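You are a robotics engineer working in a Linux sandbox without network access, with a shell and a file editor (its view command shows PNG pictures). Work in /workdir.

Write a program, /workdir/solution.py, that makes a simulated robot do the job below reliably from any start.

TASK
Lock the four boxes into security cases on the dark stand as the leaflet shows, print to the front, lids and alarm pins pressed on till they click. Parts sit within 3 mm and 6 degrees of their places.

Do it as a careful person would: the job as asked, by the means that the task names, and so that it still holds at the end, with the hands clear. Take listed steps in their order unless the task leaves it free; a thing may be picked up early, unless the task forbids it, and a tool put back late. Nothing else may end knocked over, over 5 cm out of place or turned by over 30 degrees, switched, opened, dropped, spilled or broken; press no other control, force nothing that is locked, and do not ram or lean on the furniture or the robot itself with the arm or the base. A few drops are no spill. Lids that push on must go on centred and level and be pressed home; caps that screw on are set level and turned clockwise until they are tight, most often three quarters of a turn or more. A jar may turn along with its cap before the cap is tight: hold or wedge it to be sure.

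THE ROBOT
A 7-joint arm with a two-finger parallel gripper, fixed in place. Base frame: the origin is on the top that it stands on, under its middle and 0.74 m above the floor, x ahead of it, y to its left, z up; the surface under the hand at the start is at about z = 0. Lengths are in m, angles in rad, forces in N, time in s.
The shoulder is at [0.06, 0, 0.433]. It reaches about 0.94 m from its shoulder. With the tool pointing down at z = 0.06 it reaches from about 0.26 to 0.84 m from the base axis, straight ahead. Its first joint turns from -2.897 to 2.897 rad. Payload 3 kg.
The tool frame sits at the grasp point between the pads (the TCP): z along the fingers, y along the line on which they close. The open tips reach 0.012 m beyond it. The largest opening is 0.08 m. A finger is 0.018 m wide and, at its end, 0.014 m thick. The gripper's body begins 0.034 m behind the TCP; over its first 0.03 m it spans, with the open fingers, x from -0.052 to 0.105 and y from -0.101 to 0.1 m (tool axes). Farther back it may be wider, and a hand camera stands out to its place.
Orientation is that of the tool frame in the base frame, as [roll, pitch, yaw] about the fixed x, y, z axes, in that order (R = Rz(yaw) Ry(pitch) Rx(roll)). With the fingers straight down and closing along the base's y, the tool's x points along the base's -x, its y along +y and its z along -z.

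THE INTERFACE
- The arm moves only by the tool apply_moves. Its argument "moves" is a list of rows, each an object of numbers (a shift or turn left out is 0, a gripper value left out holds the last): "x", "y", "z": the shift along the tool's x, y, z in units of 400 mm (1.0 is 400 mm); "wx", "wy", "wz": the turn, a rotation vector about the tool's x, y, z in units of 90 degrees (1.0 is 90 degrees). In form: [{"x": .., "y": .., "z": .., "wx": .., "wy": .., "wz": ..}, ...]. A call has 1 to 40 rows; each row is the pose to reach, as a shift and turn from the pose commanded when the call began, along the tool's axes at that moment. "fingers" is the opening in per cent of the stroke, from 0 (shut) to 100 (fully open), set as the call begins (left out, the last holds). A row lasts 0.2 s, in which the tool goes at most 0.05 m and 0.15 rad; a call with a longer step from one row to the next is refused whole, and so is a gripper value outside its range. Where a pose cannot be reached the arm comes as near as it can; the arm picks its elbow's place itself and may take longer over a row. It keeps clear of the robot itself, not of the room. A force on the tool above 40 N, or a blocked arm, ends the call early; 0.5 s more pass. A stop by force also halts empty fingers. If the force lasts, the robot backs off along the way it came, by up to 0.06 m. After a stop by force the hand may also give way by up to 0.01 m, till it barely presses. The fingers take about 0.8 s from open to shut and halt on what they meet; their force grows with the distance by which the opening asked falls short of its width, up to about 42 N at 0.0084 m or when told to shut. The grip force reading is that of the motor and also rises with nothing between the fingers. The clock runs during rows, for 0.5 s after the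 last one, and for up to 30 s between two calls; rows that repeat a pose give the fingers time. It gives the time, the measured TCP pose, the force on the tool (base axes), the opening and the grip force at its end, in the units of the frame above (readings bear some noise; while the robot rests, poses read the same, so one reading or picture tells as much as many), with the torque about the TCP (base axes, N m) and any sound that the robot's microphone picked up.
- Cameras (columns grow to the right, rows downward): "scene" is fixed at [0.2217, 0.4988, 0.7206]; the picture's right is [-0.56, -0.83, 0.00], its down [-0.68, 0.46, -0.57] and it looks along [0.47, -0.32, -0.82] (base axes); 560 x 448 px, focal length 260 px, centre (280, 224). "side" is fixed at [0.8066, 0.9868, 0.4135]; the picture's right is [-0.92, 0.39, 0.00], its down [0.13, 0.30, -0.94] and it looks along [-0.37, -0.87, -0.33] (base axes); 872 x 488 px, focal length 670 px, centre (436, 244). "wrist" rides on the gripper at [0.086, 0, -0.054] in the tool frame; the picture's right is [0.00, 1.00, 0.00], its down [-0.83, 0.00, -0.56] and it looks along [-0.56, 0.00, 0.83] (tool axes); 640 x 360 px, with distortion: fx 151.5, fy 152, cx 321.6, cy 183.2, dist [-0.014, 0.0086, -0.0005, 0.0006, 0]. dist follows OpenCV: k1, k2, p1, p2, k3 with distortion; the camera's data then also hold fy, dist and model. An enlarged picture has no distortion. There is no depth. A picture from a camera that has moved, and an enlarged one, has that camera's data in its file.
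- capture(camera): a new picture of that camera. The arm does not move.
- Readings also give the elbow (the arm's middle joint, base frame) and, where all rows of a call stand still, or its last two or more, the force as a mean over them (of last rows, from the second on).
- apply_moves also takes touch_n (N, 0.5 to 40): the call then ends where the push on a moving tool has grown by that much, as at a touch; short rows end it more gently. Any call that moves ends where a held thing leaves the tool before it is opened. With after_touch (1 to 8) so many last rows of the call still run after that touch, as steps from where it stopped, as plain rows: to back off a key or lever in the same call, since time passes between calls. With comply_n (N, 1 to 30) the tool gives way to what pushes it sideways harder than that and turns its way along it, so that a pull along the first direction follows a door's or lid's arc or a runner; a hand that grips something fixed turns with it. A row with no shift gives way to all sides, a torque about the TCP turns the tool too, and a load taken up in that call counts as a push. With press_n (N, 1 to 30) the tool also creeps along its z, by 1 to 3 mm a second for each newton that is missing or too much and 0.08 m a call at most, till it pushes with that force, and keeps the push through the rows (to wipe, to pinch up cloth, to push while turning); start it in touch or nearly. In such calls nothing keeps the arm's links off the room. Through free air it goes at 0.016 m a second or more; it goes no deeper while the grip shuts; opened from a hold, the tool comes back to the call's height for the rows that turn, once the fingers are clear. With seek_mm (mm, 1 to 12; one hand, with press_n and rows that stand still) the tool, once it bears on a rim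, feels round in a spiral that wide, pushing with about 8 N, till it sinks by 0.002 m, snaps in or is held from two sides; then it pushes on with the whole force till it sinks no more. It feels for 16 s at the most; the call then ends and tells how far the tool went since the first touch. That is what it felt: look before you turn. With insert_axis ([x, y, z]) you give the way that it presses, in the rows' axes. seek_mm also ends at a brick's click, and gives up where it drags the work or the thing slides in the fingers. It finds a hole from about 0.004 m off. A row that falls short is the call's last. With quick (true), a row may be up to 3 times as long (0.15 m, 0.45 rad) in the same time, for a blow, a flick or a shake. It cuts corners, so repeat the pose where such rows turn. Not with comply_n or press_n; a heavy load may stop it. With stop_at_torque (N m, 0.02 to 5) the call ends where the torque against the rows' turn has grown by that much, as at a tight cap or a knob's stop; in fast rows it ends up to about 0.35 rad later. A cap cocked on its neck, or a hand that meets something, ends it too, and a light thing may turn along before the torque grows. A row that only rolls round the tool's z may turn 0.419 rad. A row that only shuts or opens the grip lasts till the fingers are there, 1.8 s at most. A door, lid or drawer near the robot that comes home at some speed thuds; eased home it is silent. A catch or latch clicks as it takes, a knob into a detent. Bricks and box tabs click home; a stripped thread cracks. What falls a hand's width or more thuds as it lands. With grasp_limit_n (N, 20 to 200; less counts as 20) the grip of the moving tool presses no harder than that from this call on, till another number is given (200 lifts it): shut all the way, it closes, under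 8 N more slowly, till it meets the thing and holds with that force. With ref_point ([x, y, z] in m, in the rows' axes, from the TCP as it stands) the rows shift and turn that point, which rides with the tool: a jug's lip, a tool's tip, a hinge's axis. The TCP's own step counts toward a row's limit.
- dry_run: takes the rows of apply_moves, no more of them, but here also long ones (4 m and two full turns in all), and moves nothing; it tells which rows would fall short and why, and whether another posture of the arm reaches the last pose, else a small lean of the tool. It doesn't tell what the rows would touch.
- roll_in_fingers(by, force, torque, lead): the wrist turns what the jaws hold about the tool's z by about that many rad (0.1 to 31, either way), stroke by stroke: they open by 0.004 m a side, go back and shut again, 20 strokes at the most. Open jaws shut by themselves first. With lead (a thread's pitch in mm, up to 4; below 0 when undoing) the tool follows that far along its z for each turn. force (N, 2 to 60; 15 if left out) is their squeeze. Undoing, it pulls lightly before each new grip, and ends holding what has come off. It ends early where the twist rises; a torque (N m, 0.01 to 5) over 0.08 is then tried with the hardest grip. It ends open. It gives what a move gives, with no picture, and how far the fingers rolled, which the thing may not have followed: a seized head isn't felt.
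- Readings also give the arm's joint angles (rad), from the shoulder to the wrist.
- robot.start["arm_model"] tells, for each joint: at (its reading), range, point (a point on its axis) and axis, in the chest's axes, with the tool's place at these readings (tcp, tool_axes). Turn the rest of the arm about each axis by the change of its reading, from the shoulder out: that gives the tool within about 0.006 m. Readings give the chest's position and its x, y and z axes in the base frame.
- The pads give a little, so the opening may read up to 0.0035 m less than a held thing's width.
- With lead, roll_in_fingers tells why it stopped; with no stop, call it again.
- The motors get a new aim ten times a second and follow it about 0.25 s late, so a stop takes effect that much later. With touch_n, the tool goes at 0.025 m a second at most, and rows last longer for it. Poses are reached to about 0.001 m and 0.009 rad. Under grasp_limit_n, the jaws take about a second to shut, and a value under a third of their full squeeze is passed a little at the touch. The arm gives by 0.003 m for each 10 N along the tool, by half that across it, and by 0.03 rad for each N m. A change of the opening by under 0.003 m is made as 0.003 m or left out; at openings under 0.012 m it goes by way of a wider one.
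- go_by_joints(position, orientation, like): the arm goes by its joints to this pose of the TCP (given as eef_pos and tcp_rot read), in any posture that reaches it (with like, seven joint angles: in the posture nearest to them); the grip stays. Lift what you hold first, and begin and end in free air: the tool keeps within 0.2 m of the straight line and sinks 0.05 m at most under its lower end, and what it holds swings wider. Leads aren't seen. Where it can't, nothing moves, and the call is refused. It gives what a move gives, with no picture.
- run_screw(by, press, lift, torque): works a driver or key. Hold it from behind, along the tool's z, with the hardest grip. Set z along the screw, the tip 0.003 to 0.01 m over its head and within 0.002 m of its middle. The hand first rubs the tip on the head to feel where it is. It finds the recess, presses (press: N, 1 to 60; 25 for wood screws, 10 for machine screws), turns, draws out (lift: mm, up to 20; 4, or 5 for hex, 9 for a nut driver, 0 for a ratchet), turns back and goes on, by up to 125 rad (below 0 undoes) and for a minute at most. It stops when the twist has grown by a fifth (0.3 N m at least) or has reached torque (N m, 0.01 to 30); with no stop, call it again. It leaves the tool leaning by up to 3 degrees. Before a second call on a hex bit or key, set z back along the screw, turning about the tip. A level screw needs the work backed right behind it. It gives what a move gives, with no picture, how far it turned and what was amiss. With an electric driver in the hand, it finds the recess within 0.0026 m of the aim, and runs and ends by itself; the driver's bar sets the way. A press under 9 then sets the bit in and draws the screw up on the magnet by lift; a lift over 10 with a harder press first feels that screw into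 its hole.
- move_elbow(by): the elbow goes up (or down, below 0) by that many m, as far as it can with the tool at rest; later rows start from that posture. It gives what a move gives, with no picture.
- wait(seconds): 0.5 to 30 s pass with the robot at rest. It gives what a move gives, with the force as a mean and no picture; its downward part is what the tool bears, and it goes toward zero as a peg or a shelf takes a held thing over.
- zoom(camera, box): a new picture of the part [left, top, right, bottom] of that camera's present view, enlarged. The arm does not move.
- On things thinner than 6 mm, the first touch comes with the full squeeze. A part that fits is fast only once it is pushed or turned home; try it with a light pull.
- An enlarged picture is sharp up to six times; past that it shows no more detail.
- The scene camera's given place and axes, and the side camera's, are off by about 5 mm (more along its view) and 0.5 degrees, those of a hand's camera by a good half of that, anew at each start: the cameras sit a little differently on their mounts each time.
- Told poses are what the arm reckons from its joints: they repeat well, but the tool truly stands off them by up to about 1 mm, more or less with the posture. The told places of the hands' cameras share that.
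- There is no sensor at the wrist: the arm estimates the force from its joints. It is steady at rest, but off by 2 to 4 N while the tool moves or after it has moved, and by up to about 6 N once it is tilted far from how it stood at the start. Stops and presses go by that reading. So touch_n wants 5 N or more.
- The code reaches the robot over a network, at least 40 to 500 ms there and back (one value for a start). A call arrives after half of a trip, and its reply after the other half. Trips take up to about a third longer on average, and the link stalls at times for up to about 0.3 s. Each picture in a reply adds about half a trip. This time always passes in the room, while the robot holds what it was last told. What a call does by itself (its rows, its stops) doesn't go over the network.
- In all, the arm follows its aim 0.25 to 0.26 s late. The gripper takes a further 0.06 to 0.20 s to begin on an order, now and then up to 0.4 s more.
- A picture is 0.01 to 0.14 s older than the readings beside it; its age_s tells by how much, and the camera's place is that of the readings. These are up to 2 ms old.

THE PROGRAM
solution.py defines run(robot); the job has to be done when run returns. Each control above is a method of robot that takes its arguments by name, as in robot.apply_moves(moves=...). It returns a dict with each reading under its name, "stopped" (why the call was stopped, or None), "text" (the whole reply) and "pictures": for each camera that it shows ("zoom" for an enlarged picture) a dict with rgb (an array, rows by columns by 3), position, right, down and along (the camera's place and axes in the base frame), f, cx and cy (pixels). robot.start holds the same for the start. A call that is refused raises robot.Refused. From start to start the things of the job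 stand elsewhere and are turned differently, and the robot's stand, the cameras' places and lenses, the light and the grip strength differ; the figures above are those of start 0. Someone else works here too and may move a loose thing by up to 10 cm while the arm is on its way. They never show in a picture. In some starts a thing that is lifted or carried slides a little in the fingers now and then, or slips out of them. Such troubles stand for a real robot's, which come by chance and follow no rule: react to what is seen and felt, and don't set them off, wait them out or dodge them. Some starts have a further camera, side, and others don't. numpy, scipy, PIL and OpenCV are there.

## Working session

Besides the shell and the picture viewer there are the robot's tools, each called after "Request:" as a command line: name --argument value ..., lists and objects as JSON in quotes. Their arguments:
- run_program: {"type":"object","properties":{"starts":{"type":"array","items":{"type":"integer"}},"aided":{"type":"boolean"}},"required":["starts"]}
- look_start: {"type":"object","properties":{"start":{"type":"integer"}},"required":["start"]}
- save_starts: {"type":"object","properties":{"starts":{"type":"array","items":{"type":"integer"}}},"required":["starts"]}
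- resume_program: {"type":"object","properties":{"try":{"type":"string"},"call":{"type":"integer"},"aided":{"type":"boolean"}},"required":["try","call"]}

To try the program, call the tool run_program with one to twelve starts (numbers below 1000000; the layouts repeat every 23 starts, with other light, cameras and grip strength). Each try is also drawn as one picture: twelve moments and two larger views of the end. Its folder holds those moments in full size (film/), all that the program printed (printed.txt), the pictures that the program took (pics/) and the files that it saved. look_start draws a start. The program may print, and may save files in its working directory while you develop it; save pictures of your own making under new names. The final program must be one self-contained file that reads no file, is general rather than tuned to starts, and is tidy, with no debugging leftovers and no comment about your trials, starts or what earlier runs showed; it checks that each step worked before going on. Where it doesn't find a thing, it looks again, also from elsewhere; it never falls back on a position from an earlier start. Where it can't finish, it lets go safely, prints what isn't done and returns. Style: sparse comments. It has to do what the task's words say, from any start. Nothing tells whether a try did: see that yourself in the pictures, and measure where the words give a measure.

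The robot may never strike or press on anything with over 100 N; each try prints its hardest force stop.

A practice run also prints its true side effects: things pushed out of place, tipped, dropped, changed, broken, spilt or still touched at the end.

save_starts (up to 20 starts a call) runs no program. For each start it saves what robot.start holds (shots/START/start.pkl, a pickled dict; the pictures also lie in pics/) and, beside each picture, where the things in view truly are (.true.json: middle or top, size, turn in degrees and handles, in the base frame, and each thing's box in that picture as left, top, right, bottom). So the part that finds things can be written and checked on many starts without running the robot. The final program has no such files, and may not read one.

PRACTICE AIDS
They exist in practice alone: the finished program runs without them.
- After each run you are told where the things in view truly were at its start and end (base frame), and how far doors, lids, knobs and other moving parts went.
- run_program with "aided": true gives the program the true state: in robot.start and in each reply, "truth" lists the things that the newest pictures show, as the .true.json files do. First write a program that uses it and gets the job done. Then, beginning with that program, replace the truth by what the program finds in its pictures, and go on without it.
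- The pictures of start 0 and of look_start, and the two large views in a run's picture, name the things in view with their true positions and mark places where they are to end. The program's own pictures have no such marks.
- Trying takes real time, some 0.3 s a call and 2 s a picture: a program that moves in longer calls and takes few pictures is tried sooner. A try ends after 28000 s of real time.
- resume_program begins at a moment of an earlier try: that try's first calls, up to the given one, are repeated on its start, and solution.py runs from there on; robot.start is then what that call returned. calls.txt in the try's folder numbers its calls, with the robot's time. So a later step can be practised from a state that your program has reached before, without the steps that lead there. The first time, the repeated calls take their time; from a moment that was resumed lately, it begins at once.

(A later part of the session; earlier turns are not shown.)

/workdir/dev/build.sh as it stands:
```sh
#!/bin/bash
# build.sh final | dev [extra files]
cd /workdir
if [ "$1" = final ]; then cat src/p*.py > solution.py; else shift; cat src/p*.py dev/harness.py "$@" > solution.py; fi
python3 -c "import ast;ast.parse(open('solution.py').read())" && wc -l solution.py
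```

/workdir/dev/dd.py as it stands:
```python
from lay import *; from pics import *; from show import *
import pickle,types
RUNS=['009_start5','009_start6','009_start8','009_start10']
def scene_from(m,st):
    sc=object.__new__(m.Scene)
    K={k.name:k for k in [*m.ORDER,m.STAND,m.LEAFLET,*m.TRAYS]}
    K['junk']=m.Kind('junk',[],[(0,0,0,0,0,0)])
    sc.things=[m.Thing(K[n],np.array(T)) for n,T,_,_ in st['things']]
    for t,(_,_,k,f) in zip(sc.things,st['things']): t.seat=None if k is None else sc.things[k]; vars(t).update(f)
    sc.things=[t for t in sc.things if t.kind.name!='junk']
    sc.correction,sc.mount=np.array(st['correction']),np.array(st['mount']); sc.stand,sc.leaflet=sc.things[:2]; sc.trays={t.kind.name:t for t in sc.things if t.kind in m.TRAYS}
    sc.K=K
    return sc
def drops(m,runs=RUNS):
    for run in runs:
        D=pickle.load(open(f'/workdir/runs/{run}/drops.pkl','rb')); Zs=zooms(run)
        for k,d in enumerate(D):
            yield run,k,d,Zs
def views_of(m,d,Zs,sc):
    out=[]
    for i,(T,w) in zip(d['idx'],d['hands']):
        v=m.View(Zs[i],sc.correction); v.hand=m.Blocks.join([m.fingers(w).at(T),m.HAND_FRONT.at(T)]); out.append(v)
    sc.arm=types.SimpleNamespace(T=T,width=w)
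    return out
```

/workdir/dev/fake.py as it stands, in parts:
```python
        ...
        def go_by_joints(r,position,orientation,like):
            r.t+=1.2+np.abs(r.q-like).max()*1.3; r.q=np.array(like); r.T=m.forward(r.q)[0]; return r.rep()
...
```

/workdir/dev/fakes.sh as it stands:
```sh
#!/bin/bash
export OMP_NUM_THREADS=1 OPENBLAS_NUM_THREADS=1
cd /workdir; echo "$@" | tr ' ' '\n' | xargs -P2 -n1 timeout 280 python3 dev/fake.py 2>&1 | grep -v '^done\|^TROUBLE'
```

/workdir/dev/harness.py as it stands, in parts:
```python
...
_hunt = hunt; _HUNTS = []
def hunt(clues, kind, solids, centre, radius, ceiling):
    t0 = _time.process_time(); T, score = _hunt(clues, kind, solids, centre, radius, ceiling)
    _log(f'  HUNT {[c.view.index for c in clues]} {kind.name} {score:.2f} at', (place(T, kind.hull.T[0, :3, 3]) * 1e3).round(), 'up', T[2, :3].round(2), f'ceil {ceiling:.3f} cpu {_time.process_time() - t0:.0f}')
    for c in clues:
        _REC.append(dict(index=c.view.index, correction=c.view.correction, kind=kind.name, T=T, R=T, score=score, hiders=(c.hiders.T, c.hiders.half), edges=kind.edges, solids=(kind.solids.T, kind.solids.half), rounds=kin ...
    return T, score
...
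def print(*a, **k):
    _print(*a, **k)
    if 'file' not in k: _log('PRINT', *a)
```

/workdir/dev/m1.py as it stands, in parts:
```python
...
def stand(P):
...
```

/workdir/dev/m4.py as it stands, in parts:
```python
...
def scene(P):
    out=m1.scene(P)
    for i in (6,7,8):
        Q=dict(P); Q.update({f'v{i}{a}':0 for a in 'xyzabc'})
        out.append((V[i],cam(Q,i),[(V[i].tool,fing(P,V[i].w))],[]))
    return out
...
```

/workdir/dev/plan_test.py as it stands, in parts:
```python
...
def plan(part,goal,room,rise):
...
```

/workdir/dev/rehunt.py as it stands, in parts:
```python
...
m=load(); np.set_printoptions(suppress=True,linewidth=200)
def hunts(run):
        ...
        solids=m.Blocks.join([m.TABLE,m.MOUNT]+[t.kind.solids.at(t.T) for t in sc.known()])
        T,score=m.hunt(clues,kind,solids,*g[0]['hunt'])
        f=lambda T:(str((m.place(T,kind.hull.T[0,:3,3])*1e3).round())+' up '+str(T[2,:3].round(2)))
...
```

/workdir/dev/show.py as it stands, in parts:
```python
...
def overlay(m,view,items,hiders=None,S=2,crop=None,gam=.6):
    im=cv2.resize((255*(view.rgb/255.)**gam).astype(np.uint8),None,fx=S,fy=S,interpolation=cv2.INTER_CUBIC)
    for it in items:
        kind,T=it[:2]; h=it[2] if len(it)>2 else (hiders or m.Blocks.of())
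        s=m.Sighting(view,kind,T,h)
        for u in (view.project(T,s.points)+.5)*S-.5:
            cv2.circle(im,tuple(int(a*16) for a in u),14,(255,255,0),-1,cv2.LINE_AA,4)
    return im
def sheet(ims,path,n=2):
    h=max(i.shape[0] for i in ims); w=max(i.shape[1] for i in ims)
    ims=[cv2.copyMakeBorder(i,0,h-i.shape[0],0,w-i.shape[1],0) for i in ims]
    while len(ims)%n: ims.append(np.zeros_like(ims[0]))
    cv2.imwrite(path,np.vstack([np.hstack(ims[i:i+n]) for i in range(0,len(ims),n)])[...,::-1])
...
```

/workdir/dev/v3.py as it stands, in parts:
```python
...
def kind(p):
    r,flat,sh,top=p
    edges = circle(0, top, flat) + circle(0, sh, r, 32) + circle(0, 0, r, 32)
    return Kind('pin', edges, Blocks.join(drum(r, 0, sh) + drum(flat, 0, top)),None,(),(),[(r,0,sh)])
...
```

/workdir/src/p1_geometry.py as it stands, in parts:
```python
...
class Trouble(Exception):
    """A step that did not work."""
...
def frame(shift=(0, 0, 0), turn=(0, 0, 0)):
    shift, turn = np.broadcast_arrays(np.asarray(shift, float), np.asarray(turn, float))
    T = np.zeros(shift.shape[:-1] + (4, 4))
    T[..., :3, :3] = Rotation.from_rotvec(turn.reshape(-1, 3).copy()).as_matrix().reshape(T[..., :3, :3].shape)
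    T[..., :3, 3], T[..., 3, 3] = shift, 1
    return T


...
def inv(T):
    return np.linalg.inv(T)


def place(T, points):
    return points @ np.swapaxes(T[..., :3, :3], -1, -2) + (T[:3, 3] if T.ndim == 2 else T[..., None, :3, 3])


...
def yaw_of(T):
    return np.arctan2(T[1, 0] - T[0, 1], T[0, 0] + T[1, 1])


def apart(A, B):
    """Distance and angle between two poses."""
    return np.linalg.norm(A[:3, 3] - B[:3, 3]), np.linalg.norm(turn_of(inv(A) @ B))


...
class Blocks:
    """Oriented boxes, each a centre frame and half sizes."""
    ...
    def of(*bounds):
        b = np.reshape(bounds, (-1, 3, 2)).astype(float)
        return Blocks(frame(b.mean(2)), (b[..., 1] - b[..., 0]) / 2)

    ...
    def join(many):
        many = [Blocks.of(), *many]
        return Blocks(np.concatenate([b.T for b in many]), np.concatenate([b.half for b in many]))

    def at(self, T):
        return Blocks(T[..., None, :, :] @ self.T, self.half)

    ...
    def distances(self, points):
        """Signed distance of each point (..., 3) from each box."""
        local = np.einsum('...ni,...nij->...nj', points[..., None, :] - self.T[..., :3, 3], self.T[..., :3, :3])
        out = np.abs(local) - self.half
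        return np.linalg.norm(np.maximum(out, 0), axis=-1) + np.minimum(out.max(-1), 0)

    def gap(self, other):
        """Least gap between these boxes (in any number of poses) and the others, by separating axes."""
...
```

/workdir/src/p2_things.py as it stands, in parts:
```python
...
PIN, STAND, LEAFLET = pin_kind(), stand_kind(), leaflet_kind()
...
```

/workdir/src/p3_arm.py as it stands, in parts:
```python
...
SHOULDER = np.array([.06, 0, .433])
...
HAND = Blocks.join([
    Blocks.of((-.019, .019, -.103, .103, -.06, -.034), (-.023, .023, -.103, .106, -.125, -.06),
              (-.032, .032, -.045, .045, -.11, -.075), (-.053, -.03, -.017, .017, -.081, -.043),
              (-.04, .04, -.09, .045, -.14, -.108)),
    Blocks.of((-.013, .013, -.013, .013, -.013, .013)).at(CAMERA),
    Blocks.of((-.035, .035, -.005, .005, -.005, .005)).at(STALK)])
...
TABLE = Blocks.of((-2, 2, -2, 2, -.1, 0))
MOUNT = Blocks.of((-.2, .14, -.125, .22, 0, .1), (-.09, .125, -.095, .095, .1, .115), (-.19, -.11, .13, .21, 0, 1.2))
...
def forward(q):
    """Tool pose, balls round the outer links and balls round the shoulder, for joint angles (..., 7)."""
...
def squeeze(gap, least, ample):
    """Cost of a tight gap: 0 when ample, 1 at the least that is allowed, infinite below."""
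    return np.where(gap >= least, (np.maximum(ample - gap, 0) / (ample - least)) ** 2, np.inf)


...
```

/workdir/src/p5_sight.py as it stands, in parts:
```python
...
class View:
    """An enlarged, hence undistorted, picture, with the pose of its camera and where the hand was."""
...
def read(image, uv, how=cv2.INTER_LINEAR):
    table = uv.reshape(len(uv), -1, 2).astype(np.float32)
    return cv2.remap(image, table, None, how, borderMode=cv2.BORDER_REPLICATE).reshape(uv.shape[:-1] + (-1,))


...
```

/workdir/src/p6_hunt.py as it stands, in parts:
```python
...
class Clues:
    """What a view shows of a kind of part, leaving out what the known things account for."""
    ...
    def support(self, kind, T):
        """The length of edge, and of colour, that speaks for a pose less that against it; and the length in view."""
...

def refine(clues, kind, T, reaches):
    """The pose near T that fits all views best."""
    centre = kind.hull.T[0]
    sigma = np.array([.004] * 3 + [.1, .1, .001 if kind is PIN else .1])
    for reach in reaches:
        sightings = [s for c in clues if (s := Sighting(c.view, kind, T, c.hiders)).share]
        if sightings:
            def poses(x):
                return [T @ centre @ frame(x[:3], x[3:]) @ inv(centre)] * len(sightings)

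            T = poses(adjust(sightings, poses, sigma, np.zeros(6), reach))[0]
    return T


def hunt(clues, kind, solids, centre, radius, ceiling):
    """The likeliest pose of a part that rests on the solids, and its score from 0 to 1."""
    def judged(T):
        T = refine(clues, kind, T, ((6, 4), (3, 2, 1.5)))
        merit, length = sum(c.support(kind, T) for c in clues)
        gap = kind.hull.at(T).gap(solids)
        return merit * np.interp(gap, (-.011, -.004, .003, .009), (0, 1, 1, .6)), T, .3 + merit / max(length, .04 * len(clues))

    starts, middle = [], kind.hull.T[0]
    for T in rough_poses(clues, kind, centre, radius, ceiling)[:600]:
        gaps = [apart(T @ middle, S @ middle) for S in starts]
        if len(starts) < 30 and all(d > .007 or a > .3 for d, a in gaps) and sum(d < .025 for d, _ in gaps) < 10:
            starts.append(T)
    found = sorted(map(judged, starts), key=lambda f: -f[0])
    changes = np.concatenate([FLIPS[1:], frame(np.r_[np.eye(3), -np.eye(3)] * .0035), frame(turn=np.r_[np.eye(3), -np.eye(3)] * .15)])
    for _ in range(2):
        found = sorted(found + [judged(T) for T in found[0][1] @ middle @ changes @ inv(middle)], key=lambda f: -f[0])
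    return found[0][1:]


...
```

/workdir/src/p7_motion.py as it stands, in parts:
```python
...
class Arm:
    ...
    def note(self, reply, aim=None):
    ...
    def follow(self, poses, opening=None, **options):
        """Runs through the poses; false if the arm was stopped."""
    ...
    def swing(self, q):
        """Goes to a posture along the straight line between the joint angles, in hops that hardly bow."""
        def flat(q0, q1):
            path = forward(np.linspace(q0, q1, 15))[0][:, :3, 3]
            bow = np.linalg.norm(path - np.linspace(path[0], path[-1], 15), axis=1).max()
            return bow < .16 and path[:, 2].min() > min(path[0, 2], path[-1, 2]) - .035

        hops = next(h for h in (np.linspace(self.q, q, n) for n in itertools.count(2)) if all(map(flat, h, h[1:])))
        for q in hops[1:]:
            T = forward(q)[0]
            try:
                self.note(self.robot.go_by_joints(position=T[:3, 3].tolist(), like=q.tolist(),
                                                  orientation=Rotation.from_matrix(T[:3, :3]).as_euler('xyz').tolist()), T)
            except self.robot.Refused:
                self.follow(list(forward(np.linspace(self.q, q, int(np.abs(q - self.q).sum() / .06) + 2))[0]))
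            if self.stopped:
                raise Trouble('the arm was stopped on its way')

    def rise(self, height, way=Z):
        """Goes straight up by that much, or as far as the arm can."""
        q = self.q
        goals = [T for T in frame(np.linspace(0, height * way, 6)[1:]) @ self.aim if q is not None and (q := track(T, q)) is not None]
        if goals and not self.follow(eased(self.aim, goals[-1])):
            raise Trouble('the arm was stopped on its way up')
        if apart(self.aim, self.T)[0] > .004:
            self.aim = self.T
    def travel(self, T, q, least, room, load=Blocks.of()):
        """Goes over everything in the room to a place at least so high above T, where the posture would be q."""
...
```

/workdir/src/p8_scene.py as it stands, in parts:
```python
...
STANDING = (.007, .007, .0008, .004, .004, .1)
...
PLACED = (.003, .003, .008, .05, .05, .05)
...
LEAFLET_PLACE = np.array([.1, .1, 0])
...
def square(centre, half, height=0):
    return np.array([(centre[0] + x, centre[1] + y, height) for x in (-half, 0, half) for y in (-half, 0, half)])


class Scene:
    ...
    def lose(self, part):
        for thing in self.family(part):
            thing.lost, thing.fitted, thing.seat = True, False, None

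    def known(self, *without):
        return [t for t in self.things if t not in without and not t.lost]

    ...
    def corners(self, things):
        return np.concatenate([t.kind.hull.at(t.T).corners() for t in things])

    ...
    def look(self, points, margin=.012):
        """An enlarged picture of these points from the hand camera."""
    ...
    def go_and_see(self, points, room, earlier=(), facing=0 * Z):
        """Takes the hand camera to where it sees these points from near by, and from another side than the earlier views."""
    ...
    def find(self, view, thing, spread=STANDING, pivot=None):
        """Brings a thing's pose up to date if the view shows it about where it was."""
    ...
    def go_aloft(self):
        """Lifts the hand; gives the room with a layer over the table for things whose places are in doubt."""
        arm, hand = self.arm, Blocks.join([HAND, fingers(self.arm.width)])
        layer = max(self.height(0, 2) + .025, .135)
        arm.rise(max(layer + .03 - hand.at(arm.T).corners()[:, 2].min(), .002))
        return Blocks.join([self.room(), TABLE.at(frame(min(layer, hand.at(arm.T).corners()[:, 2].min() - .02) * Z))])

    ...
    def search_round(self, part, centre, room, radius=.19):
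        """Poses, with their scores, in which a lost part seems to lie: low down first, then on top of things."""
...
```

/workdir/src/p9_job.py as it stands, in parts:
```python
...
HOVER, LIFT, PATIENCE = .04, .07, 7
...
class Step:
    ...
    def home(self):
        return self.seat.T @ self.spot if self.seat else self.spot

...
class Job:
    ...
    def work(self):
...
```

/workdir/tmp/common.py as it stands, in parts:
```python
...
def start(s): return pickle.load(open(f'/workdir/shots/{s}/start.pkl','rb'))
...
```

View /workdir/tmp/b.png

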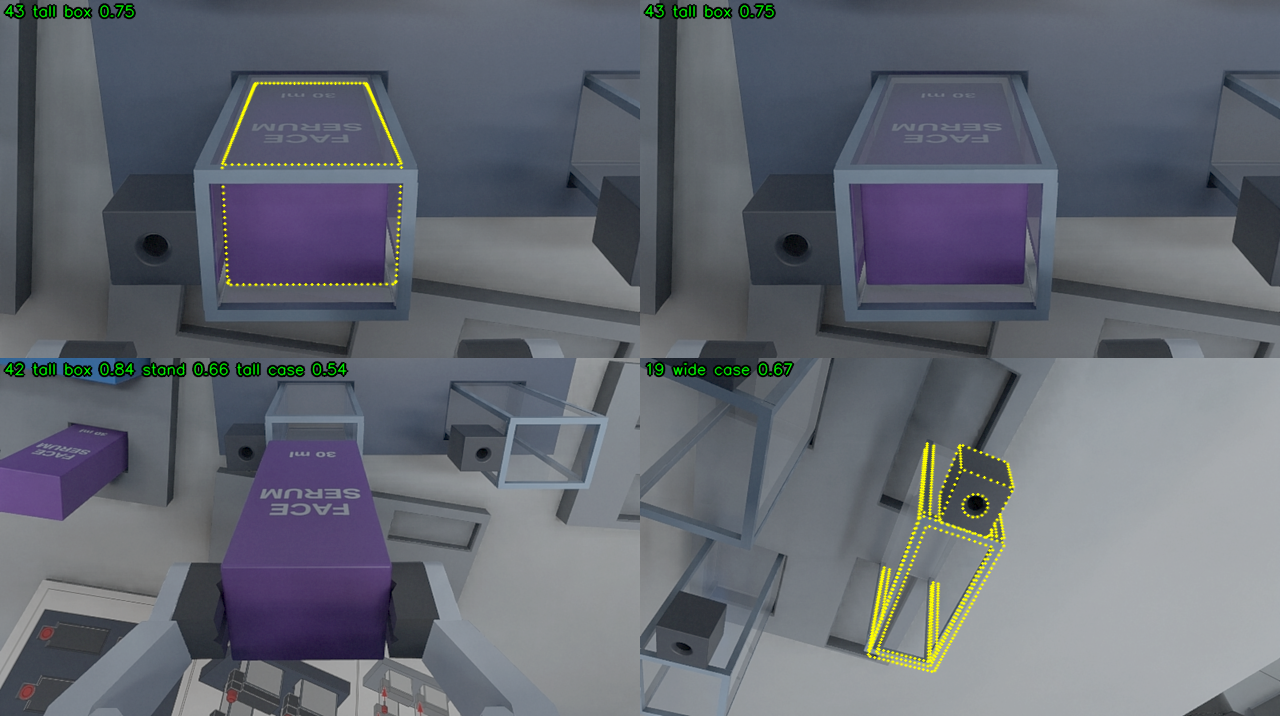

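```bash
cd /workdir; cp -r src bak/src_1400; python3 - <<'E'
def sub(p,a,b,n=1):
    s=open(p).read(); assert s.count(a)>=1,(p,a); assert n!=1 or s.count(a)==1,(p,a,s.count(a)); open(p,'w').write(s.replace(a,b))
p='src/p6_hunt.py'
sub(p,'''def refine(clues, kind, T, reaches):
    """The pose near T that fits all views best."""
    centre = kind.hull.T[0]
    sigma = np.array([.004] * 3 + [.1, .1, .001 if kind is PIN else .1])
    for reach in reaches:
''','''def refine(clues, kind, T):
    """The pose near T that fits all views best."""
    centre, sigma = kind.hull.T[0], np.array([.004] * 3 + [.1, .1, .001 if kind is PIN else .1])
    wide = max(6, np.mean([.006 * c.view.f / apart(c.view.T, T @ centre)[0] for c in clues]))
    for reach in ((wide, .65 * wide), (.45 * wide, 2, 1.5)):
''')
sub(p,'''def hunt(clues, kind, solids, centre, radius, ceiling):
    """The likeliest pose of a part that rests on the solids, and its score from 0 to 1."""
    def judged(T):
        T = refine(clues, kind, T, ((6, 4), (3, 2, 1.5)))
''','''def hunt(clues, kind, solids, centre, radius, ceiling, guesses):
    """The likeliest pose of a part that rests on the solids, and its score from 0 to 1."""
    def judged(T):
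        T = refine(clues, kind, T)
''')
sub(p,"found = sorted(map(judged, starts), key","found = sorted(map(judged, starts + guesses), key")
p='src/p7_motion.py'
sub(p,'''        hops = next(h for h in (np.linspace(self.q, q, n) for n in itertools.count(2)) if all(map(flat, h, h[1:])))
        for q in hops[1:]:
            T = forward(q)[0]
            try:
                self.note(self.robot.go_by_joints(position=T[:3, 3].tolist(), like=q.tolist(),
                                                  orientation=Rotation.from_matrix(T[:3, :3]).as_euler('xyz').tolist()), T)
            except self.robot.Refused:
                self.follow(list(forward(np.linspace(self.q, q, int(np.abs(q - self.q).sum() / .06) + 2))[0]))
            if self.stopped:
                raise Trouble('the arm was stopped on its way')
''','''        hops = next(h for h in (np.linspace(self.q, q, n) for n in itertools.count(2)) if all(map(flat, h, h[1:])))
        for q in hops[1:]:
            self.hop(q)

    def hop(self, q, splits=3):
        T = forward(q)[0]
        try:
            self.note(self.robot.go_by_joints(position=T[:3, 3].tolist(), like=q.tolist(),
                                              orientation=Rotation.from_matrix(T[:3, :3]).as_euler('xyz').tolist()), T)
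        except self.robot.Refused:
            if splits:
                self.hop((self.q + q) / 2, splits - 1)
                self.hop(q, splits - 1)
            else:
                self.follow(list(forward(np.linspace(self.q, q, int(np.abs(q - self.q).sum() / .06) + 2))[0]))
        if self.stopped:
            raise Trouble('the arm was stopped on its way')
''')
p='dev/harness.py'
sub(p,"def hunt(clues, kind, solids, centre, radius, ceiling):","def hunt(clues, kind, solids, centre, radius, ceiling, guesses):")
sub(p,"_hunt(clues, kind, solids, centre, radius, ceiling)","_hunt(clues, kind, solids, centre, radius, ceiling, guesses)")
sub(p,"hunt=(centre, radius, ceiling)","hunt=(centre, radius, ceiling, guesses)")
sub('dev/rehunt.py',"*g[0]['hunt'])","*(g[0]['hunt']+([],))[:4])")
E
cd dev; (python3 rehunt.py 010_start0 66 26 29 63 | cut -c1-200 > /tmp/o1 &  grep HUNT ../runs/010_start2/log.txt | cut -c1-110; wait); cat /tmp/o1
```

```text
  HUNT [15, 16, 17] wide case 0.78 at [ 689. -194.   50.] up [-0.    0.01  1.  ] ceil 0.045 cpu 37
  HUNT [18, 19] wide case 0.67 at [ 689. -192.   51.] up [-0.02 -0.01  1.  ] ceil 0.029 cpu 23
  HUNT [44, 45, 46] tall box -0.27 at [ 203. -232.   48.] up [0.18 0.98 0.04] ceil 0.045 cpu 13
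  HUNT [44, 45, 46] tall box -0.22 at [ 197. -231.   46.] up [0.18 0.98 0.03] ceil 0.117 cpu 23
  HUNT [47, 48, 49] tall box 0.12 at [670. 177.  42.] up [ 0.51 -0.85  0.12] ceil 0.045 cpu 11
  HUNT [47, 48, 49] tall box 0.13 at [670. 177.  42.] up [ 0.5   0.85 -0.13] ceil 0.085 cpu 17
  HUNT [50, 51, 52] tall box -0.16 at [ 721. -206.   14.] up [-0.15  0.98  0.12] ceil 0.045 cpu 12
  HUNT [50, 51, 52] tall box -0.16 at [ 721. -206.   14.] up [-0.15  0.98  0.12] ceil 0.117 cpu 22
  HUNT [53, 54, 55] tall box 0.18 at [ 207. -181.   25.] up [-0.1   0.99 -0.01] ceil 0.045 cpu 13
  HUNT [53, 54, 55] tall box 0.18 at [ 207. -181.   25.] up [-0.1   0.99 -0.01] ceil 0.086 cpu 16
  HUNT [56, 57, 58] tall box 0.04 at [ 385. -526.   48.] up [0.57 0.82 0.01] ceil 0.045 cpu 12
  HUNT [59, 60, 61] tall box 0.09 at [ 184. -236.   49.] up [0.94 0.3  0.19] ceil 0.045 cpu 15
  HUNT [59, 60, 61] tall box 0.09 at [ 184. -236.   49.] up [0.94 0.3  0.19] ceil 0.101 cpu 22
  HUNT [62, 63, 64] tall box 0.20 at [ 383. -524.   36.] up [0.51 0.85 0.09] ceil 0.045 cpu 10
  HUNT [62, 63, 64] tall box 0.20 at [ 383. -524.   36.] up [0.51 0.85 0.1 ] ceil 0.100 cpu 18
  HUNT [65, 66, 67] tall box 0.18 at [ 281. -265.   20.] up [0.43 0.9  0.02] ceil 0.045 cpu 14
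  HUNT [65, 66, 67] tall box -0.15 at [ 195. -234.   38.] up [ 0.96  0.21 -0.2 ] ceil 0.118 cpu 24
  HUNT [68, 69, 70] tall box -0.18 at [ 657. -188.   39.] up [ 0.91  0.04 -0.42] ceil 0.045 cpu 10
  HUNT [68, 69, 70] tall box -0.18 at [ 657. -188.   39.] up [ 0.91  0.04 -0.42] ceil 0.086 cpu 14
  HUNT [71, 72, 73] tall box -0.07 at [ 666. -212.   16.] up [0.04 1.   0.06] ceil 0.045 cpu 14
  HUNT [71, 72, 73] tall box -0.25 at [ 668. -207.   20.] up [0.35 0.94 0.  ] ceil 0.117 cpu 23
  HUNT [74, 75, 76] tall box 0.22 at [ 206. -182.   26.] up [-0.17  0.99 -0.02] ceil 0.045 cpu 14
  HUNT [74, 75, 76] tall box 0.22 at [ 206. -182.   26.] up [-0.17  0.99 -0.02] ceil 0.086 cpu 21
  HUNT [77, 78, 79] tall box 0.02 at [ 391. -526.   51.] up [ 0.57  0.82 -0.01] ceil 0.045 cpu 13
  HUNT [80, 81, 82] tall box -0.04 at [ 193. -237.   51.] up [ 0.95  0.32 -0.01] ceil 0.045 cpu 15
  HUNT [80, 81, 82] tall box -0.04 at [ 193. -237.   51.] up [ 0.95  0.32 -0.01] ceil 0.100 cpu 23
[26, 27, 28] tall box was 0.88 [ 315. -107.   43.] up [-0.01  0.75 -0.66] now 0.88 [ 315. -107.   43.] up [-0.01  0.75 -0.66] gap -1.1 cpu 16
[29, 30] tall box was 0.85 [ 314. -108.   43.] up [-0.03 -0.76  0.65] now 0.85 [ 314. -108.   43.] up [0.03 0.75 0.66] gap -1.4 cpu 6
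[63, 64, 65] tall box was 0.81 [ 295. -104.   57.] up [-0.    0.73  0.69] now 0.81 [ 295. -104.   57.] up [-0.    0.73  0.69] gap -0.6 cpu 14
[66, 67] tall box was 0.59 [ 295. -100.   64.] up [ 0.21  0.7  -0.69] now 0.86 [ 295. -104.   57.] up [-0.01  0.73 -0.69] gap -1.0 cpu 7
```

```bash
cd /workdir/dev; cat > h3.py <<'E'
from rehunt import *
H={g[0]['index']:(g,sc,kind,views) for g,sc,kind,views in hunts('010_start2')}
g,sc,kind,views=H[44]
case=min((t for t in sc.things if t.kind.name=='tall case'),key=lambda t:np.linalg.norm(t.T[:2,3]-(.359,-.26))); T0=case.T@m.frame(m.FLOOR*m.Z)
clues=[m.Clues(v,kind,sc.known()) for v in views]
solids=m.Blocks.join([m.TABLE,m.MOUNT]+[t.kind.solids.at(t.T) for t in sc.known()])
f=lambda T:(str((m.place(T,kind.hull.T[0,:3,3])*1e3).round())+' up '+str(T[2,:3].round(2)))
for T in (T0,m.refine(clues,kind,T0)):
    print(f(T),[c.support(kind,T).round(3) for c in clues],kind.hull.at(T).gap(solids))
ims=[]
for c in clues: ims+=[overlay(m,c.view,[(kind,T0,c.hiders)],S=1),(np.dstack([np.linalg.norm(c.view.field,axis=2),c.tint,1-c.fresh])*255).clip(0,255).astype(np.uint8)]
sheet(ims,'../tmp/a.png')
E
python3 h3.py
```

```text
[ 359. -260.   55.] up [0. 0. 1.] [array([-0.013,  0.109]), array([0.006, 0.121]), array([0.019, 0.118])] 0.0014999999999999998
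[ 358. -261.   55.] up [ 0.   -0.01  1.  ] [array([-0.004,  0.107]), array([0.006, 0.117]), array([0.016, 0.109])] 0.0009347064576315638
```

View /workdir/tmp/a.png

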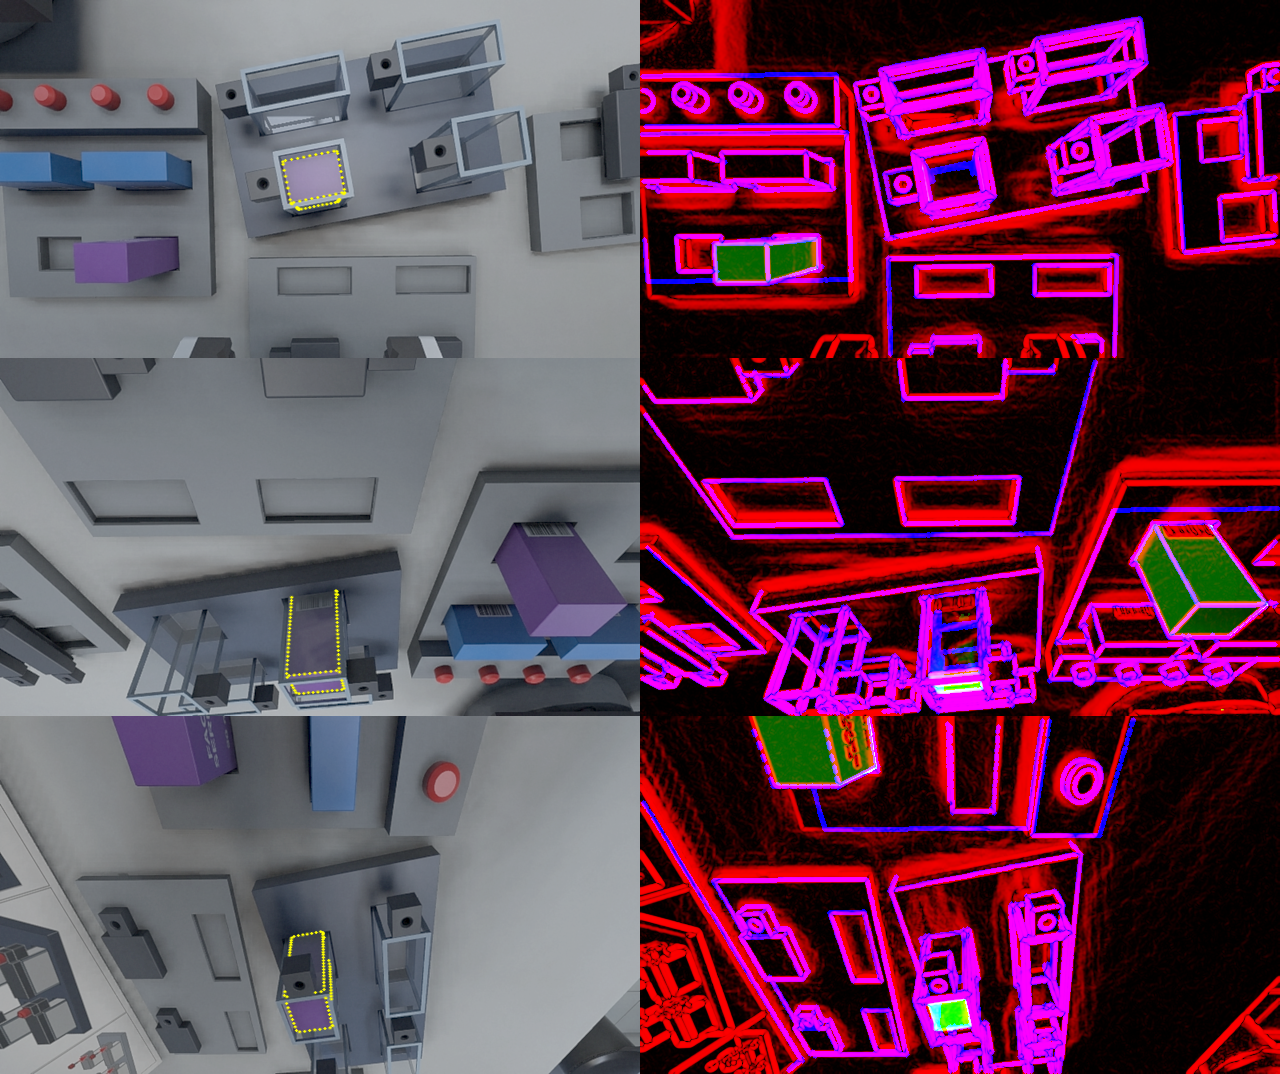

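```bash
cd /workdir; cat > dev/ed.py <<'E'
def sub(p,a,b,n=1):
    p='/workdir/'+p if '/' in p else __import__('glob').glob(f'/workdir/src/{p}*.py')[0]
    s=open(p).read(); assert s.count(a)>=1,(p,a); assert n!=1 or s.count(a)==1,(p,a,s.count(a)); open(p,'w').write(s.replace(a,b))
E
cd dev; python3 - <<'E'
from ed import sub
sub('p2',"""    hue, *lines = {'tall': (268, (""","""    hue, *lines = {'tall': ((268, .15), (""")
sub('p2',"""'wide': (212, (""","""'wide': ((212, .3), (""")
sub('p2',"hue=0)","hue=(0, .3))")
sub('p2',"a hue in degrees, or pale patches of print.","a hue (degrees, least saturation), or pale patches of print.")
sub('p6',"""(np.abs((hue - kind.hue + 180) % 360 - 180) < 24) * ((self.vivid - .3) / .2).clip(0, 1) * (1 - .6 * twins)""",
 """(np.abs((hue - kind.hue[0] + 180) % 360 - 180) < 24) * ((self.vivid - kind.hue[1]) / .17).clip(0, 1) * (1 - .6 * twins)""")
sub('p3',"""TRUNK = """,'''CEILING = Blocks.of((-2, 2, -2, 2, .86, 1))
WALLS = Blocks.of((-2, 2, 0, .5, 0, 1), (-2, 2, -.15, .5, .66, 1))
TRUNK = ''')
sub('p8',"""        self.robot, self.arm, self.things, self.correction = robot, arm, [], np.eye(4)
""","""        self.robot, self.arm, self.things, self.correction = robot, arm, [], np.eye(4)
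        self.furniture = Blocks.join([TABLE, MOUNT, CEILING])
""")
sub('p8',"""return Blocks.join([TABLE, MOUNT] + [t.kind.hull.at(t.T) for t in self.known(*without)])""","""return Blocks.join([self.furniture] + [t.kind.hull.at(t.T) for t in self.known(*without)])""")
sub('p8','''    def free_spots(self):
        """A few bare places on the table, among the things and in easy reach."""
        spots = np.array([(x, y, 0) for x in np.arange(-.3, .8, .02) for y in np.arange(-.8, .8, .02)])
        standing = Blocks.join([MOUNT] + [t.kind.hull.at(t.T) for t in self.known()])
        border = cv2.convexHull(standing.corners()[:, :2].astype(np.float32))
        inset = np.array([cv2.pointPolygonTest(border, spot[:2].tolist(), True) for spot in spots])
        space = np.min([standing.distances(spots + z * Z).min(1) for z in (.005, .06, .12, .2)], 0)
        cost = (squeeze(inset, .04, .07) + 2 * squeeze(space, .035, .13) + (np.linalg.norm(spots - SHOULDER * X, axis=1) / .15 - 3.1) ** 2
                + np.linalg.norm(spots - self.stand.T[:3, 3], axis=1))
''','''    def fence(self, roots):
        """Puts the wall, with the brackets of its shelf, behind these things and behind the hand."""
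        middle = frame(np.mean([t.T[:3, 3] for t in roots], 0), np.angle(sum(np.exp(1j * yaw_of(t.T)) for t in roots)) * Z)
        ahead = np.r_[[t.T[:3, 3] + .22 * middle[:3, 1] for t in roots], HAND.at(self.arm.T).corners()]
        self.wall = middle @ frame((place(inv(middle), ahead)[:, 1].max() + .03) * Y)
        self.furniture = Blocks.join([TABLE, MOUNT, CEILING, WALLS.at(self.wall)])

    def bench(self, step):
        """Points all over the part of the table that the job takes up."""
        return place(self.wall, np.array([(x, y, 0) for x in np.arange(-.5, .501, step) for y in np.arange(-.1, -.65, -step)]))

    def free_spots(self):
        """A few bare places on the table, in easy reach."""
        spots, standing = self.bench(.02), Blocks.join([MOUNT] + [t.kind.hull.at(t.T) for t in self.known()])
        space = np.min([standing.distances(spots + z * Z).min(1) for z in (.005, .06, .12, .2)], 0)
        cost = (2 * squeeze(space, .035, .13) + (np.linalg.norm(spots - SHOULDER * X, axis=1) / .15 - 3.1) ** 2
                + np.linalg.norm(spots - self.stand.T[:3, 3], axis=1))
''')
sub('p8','''            with contextlib.suppress(Trouble):
                return self.arm.travel(T[k], q[k, 0], 0, room)
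        raise''','''            with contextlib.suppress(NoWay):
                return self.arm.travel(T[k], q[k, 0], 0, room)
        raise''')
sub('p8',"raise Trouble('no place to look from')","raise NoWay('no place to look from')")
sub('p7',"raise Trouble('no clear way for the arm')","raise NoWay('no clear way for the arm')")
sub('p1','''    """A step that did not work."""
''','''    """A step that did not work."""


class NoWay(Trouble):
    """A place that the arm cannot get to."""
''')
sub('p8',"""        arm, aloft = self.arm, Blocks.join([MOUNT, TABLE.at(frame(.27 * Z))])
""","""        arm, layer = self.arm, TABLE.at(frame(.27 * Z))
""")
sub('p8',"""            found = [t.T[:3, 3] for t in (self.stand, *self.trays.values()) if t not in missing]
            spots = spots[[all(np.linalg.norm(spot - p) > .17 for p in found) for spot in spots]]
            if not len(spots):
                raise Trouble('not found: ' + ', '.join(t.kind.name for t in missing))
            centre, radius = spots[np.linalg.norm(spots - (found or [.45 * X])[0], axis=1).argmin()], .4
            spots, views = spots[np.linalg.norm(spots - centre, axis=1) > .17], []
            with contextlib.suppress(Trouble):
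                self.go_and_see(square(centre, .22), aloft)
                views = [self.look(square(centre, .22), .1)]
        tried, good, self.leaflet.T = [], [], self.trays['lid tray'].T @ frame(LEAFLET_PLACE)
""","""            if found := [t for t in roots if t not in missing]:
                self.fence(found)
            spots = spots[[all(np.linalg.norm(spot - t.T[:3, 3]) > .17 for t in found) for spot in spots]]
            if not len(spots):
                raise Trouble('not found: ' + ', '.join(t.kind.name for t in missing))
            centre, radius = spots[np.linalg.norm(spots - (found[0].T if found else arm.T)[:3, 3], axis=1).argmin()], .4
            spots, views = spots[np.linalg.norm(spots - centre, axis=1) > .17], []
            with contextlib.suppress(NoWay):
                self.go_and_see(square(centre, .22), Blocks.join([self.furniture, layer]))
                views = [self.look(square(centre, .22), .1)]
        self.fence(roots)
        aloft = Blocks.join([self.furniture, layer])
        tried, good, self.leaflet.T = [], [], self.trays['lid tray'].T @ frame(LEAFLET_PLACE)
""")
sub('p8',"""        missing, views = [self.stand, *self.trays.values()], [View(p) for p in self.robot.start['pictures'].values()]
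""","""        missing = roots = [self.stand, *self.trays.values()]
        views = [View(p) for p in self.robot.start['pictures'].values()]
""")
sub('p8','''        last, found = part.middle() * (1, 1, 0), []
        around = last + .28 * frame(turn=np.outer(np.arange(6), np.pi / 3 * Z))[:, :3, 0]
        for centre in [last, *sorted(around, key=lambda c: np.linalg.norm(c - self.stand.T[:3, 3]))]:
            with contextlib.suppress(Trouble):
                found += self.search_round(part, centre, self.go_aloft())
''','''        last, found = part.middle() * (1, 1, 0), []
        around = sorted(self.bench(.25), key=lambda c: np.linalg.norm(c - last))
        for centre in [last] + [c for c in around if MOUNT.distances(c).min() > .02][:8]:
            with contextlib.suppress(NoWay):
                found += self.search_round(part, centre, self.go_aloft())
''')
sub('p8',"T, score = hunt(clues, kind, solids, centre, radius, ceiling)","T, score = hunt(clues, kind, solids, centre, radius, ceiling, [])")
sub('p8',"hunt(clues, kind, solids, points.mean(0), .03, max(points[:, 2].min(), 0) + .015)","hunt(clues, kind, solids, points.mean(0), .05, max(points[:, 2].min(), 0) + .015, [T])")
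sub('p9',"HOVER, LIFT, PATIENCE = .04, .07, 7","HOVER, LIFT, PATIENCE = .04, .07, 12")
sub('p9',"part.troubles += 2","part.troubles += 3")
sub('p9',"""        elif not scene.find(view, part, PLACED if step.final else STANDING) or step.final and not step.holds(part):
""","""        elif not (any(scene.find(view, part, spread) and step.holds(part) for spread in (SNUG, PLACED)) if step.final else scene.find(view, part)):
""")
sub('p8',"PLACED = (","SNUG = (.002, .002, .0015, .015, .015, .03)\nPLACED = (")
sub('p9','''    def holds(self, part):''','''    def guides(self, part):
        """Whether the part has gone in far enough to fall into place."""
        D = inv(self.home()) @ part.T
        return self.final and np.linalg.norm(D[:2, 3]) < .004 and D[2, 3] < self.depth - .004

    def holds(self, part):''')
sub('p9','''            self.plan.part.T, self.held = arm.T @ self.held, None
            self.scene.lose(self.plan.part)
''','''            part, step = self.plan.part, self.plan.step
            part.T, self.held = arm.T @ self.held, None
            if step.guides(part):
                part.T, part.seat = step.home(), step.seat
            else:
                self.scene.lose(part)
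''')
sub('p9',"for _ in range(90):","for _ in range(150):")
E
cd ..; cat dev/main.py; dev/build.sh dev dev/main.py; mkdir -p /tmp/fk; time dev/fakes.sh $(seq 0 11)
```

```text
_run = run
def run(robot):
    try: _run(_Robot(robot))
    finally:
        _log('correction', _d(np.eye(4), _JOB[-1].scene.correction))
        _pk.dump(_REC, open('rec.pkl', 'wb')); _pk.dump(_STATES, open('states.pkl', 'wb'))
1808 solution.py
Still running in the background as job /tmp/bash_jobs.1000/c6b0f5eef4a9 (pid 4495).
```

```bash
cat /tmp/bash_jobs.1000/c6b0f5eef4a9/stdout /tmp/bash_jobs.1000/c6b0f5eef4a9/stderr | tail -n +8 | cut -c1-220 | head -50
```

```text
1  robot s 428 cpu 77 swings 38 0.93 1.10 0.06A 0.15A 0.01 0.01 0.21 0.24 0.34 0.71 0.03 0.02 0.65 0.65 0.50 0.52 0.63 0.66
0  robot s 404 cpu 94 swings 36 0.94 1.33 0.08A 0.08 0.01 0.29 0.06 0.21 0.72 0.18 0.02 0.64 0.64 0.77 0.43 0.66 0.40
3  robot s 435 cpu 80 swings 38 0.93 1.20 0.04A 0.12A 0.08 0.01 0.25 0.06 0.18 0.68 0.02 0.02 0.64 0.64 0.59 0.22 0.35 0.72
2  robot s 433 cpu 100 swings 40 0.93 1.09 0.04A 0.14A 0.02 0.01 0.29 0.06 0.33 0.70 0.06 0.02 0.65 0.65 0.72 0.64 0.67 0.62
5  robot s 437 cpu 85 swings 38 0.93 1.10 0.07A 0.16A 0.01 0.01 0.22 0.24 0.32 0.71 0.03 0.02 0.65 0.65 0.57 0.49 0.64 0.67
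4  robot s 407 cpu 109 swings 36 1.76 1.13 0.13A 0.72 0.04 0.29 0.06 0.13 1.36 0.08 0.05 0.66 0.66 0.79 0.49 0.32 0.14
6  robot s 403 cpu 96 swings 36 0.94 1.33 0.06A 0.08 0.01 0.29 0.12 0.21 0.71 0.31 0.02 0.64 0.64 0.77 0.43 0.66 0.33
7  robot s 435 cpu 118 swings 38 1.76 1.13 0.14A 1.58A 0.64 0.03 0.21 0.04 1.03 0.13 1.58 0.07 0.66 0.66 0.73 0.45 0.33 0.11
8  robot s 436 cpu 82 swings 40 0.93 1.10 0.06A 0.28A 0.02 0.01 0.39 0.24 0.32 0.71 0.03 0.01 0.65 0.65 0.53 0.65 0.67 0.61
10  robot s 406 cpu 99 swings 36 0.95 1.28 0.06A 0.07 0.01 0.28 0.06 0.22 0.72 0.09 0.02 0.64 0.64 0.77 0.66 0.48 0.40
   unreachable row [ 0.262 -0.082  0.136]
the arm fell short of its aim
   unreachable row [ 0.255 -0.087  0.136]
the arm fell short of its aim
   unreachable row [ 0.255 -0.087  0.136]
the arm fell short of its aim
   unreachable row [ 0.255 -0.087  0.136]
the arm fell short of its aim
   unreachable row [ 0.255 -0.087  0.136]
the arm fell short of its aim
   unreachable row [ 0.255 -0.087  0.136]
the arm fell short of its aim
   unreachable row [ 0.255 -0.087  0.136]
the arm fell short of its aim
   unreachable row [ 0.255 -0.087  0.136]
the arm fell short of its aim
   unreachable row [ 0.255 -0.087  0.136]
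the arm fell short of its aim
   unreachable row [ 0.255 -0.087  0.136]
the arm fell short of its aim
   unreachable row [ 0.255 -0.087  0.136]
the arm fell short of its aim
   unreachable row [ 0.255 -0.087  0.136]
the arm fell short of its aim
Not in place: 1 x tall case, 1 x tall box, 1 x tall lid, 1 x pin.
9  robot s 792 cpu 190 swings 79 1.06 0.94 0.09A 0.25A 0.73 0.72 0.72 0.72 0.72 0.72 0.72 0.72 0.72 0.72 0.72 0.72 0.19 0.74 2.59 1.39 1.05 0.34 1.34 1.36 1.43 0.65
11  robot s 408 cpu 74 swings 36 0.93 1.09 0.08A 0.01 0.02 0.17 0.24 0.31 0.72 0.31 0.02 0.65 0.65 0.47 0.66 0.67 0.75

real	10m17.955s
user	17m49.975s
sys	1m41.614s
```

```bash
cd /workdir; L=$(grep -n 'fell short' /tmp/fk/log9.txt | head -1 | cut -d: -f1); sed -n "$((L-12)),$((L+14))p" /tmp/fk/log9.txt | cut -c1-150
```

```text
  #71 t109 swing [507.  81. 142.] [ 0.1  0.4  0.1  2.5 -0.1  0.3 -0.5] dq 0.0 w46.0
  see[20] tall case 1.00 [-0. -0.  0.  0.  0. -0.] f152 [501.5  75.7   4. ] -136.0
  #73 t111 n2 z122.0 o52  [ 0.  0.  0. -0. -0. -0.] F [0. 0. 0.] w52.0
  #74 t112 n5 z102.0   [ 0. -0.  0. -0. -0. -0.] F [0. 0. 0.] w52.0 9
  #75 t113 n1 z102.0 o0  [ 0. -0.  0. -0. -0. -0.] F [0. 0. 0.] w40.0
put 
  #76 t115 n4 z165.0   [ 0. -0.  0. -0. -0. -0.] F [0. 0. 0.] w40.0
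  #77 t119 swing [262. -82. 159.] [ 0.4  0.3 -1.1  2.9 -2.  -0.3  0.7] dq 0.0 w40.0
  see[21] tall case 1.00 [ 0.  0.  0. -0.  0.  0.] f152 [255.1 -87.   61. ] -143.0
  see[21] stand 1.00 [ 0.  0.  0.  0.  0. -0.] f152 [275. -22.   0.] -143.0
  #79 EXTRA None ['heard: snap']
  #79 t120 n3 z128.0   [-0.  0. 23. -0. -0. -0.] F [0. 0. 0.] w40.0
PRINT the arm fell short of its aim
  #80 t121 n1 z151.0   [ 0. -0.  0. -0.  0. -0.] F [0. 0. 0.] w40.0
== advance after call 80
put 
  #81 t122 n2 z169.0   [ 0. -0.  0.  0.  0. -0.] F [0. 0. 0.] w40.0
  #82 t126 swing [373. 346. 178.] [ 0.7  0.3  0.1  2.5 -0.1  0.4 -0.5] dq 0.0 w40.0
  #83 t128 n4 z123.0   [ 0.  0.  0.  0. -0. -0.] F [0. 0. 0.] w40.0
  see[22] tall case 1.00 [-0.  0.  0. -0. -0. -0.] f152 [372.  337.7  25. ] -98.0
  #85 EXTRA None ['heard: snap']
  #85 t130 n2 z102.0   [ 0.  0.  0.  0. -0. -0.] F [0. 0. 0.] w40.0
  #86 t131 n4 z96.0   [ 0.  0.  0.  0. -0. -0.] F [0. 0. 0.] w40.0 8
  #87 t132 n1 z96.0 o52  [ 0.  0.  0.  0. -0. -0.] F [0. 0. 0.] w52.0
  #88 t134 n3 z136.0   [ 0.  0.  0.  0. -0. -0.] F [0. 0. 0.] w52.0
  see[23] tall case 1.00 [-0. -0.  0.  0.  0. -0.] f152 [372.  337.7   0. ] -98.0
== advance after call 89
```

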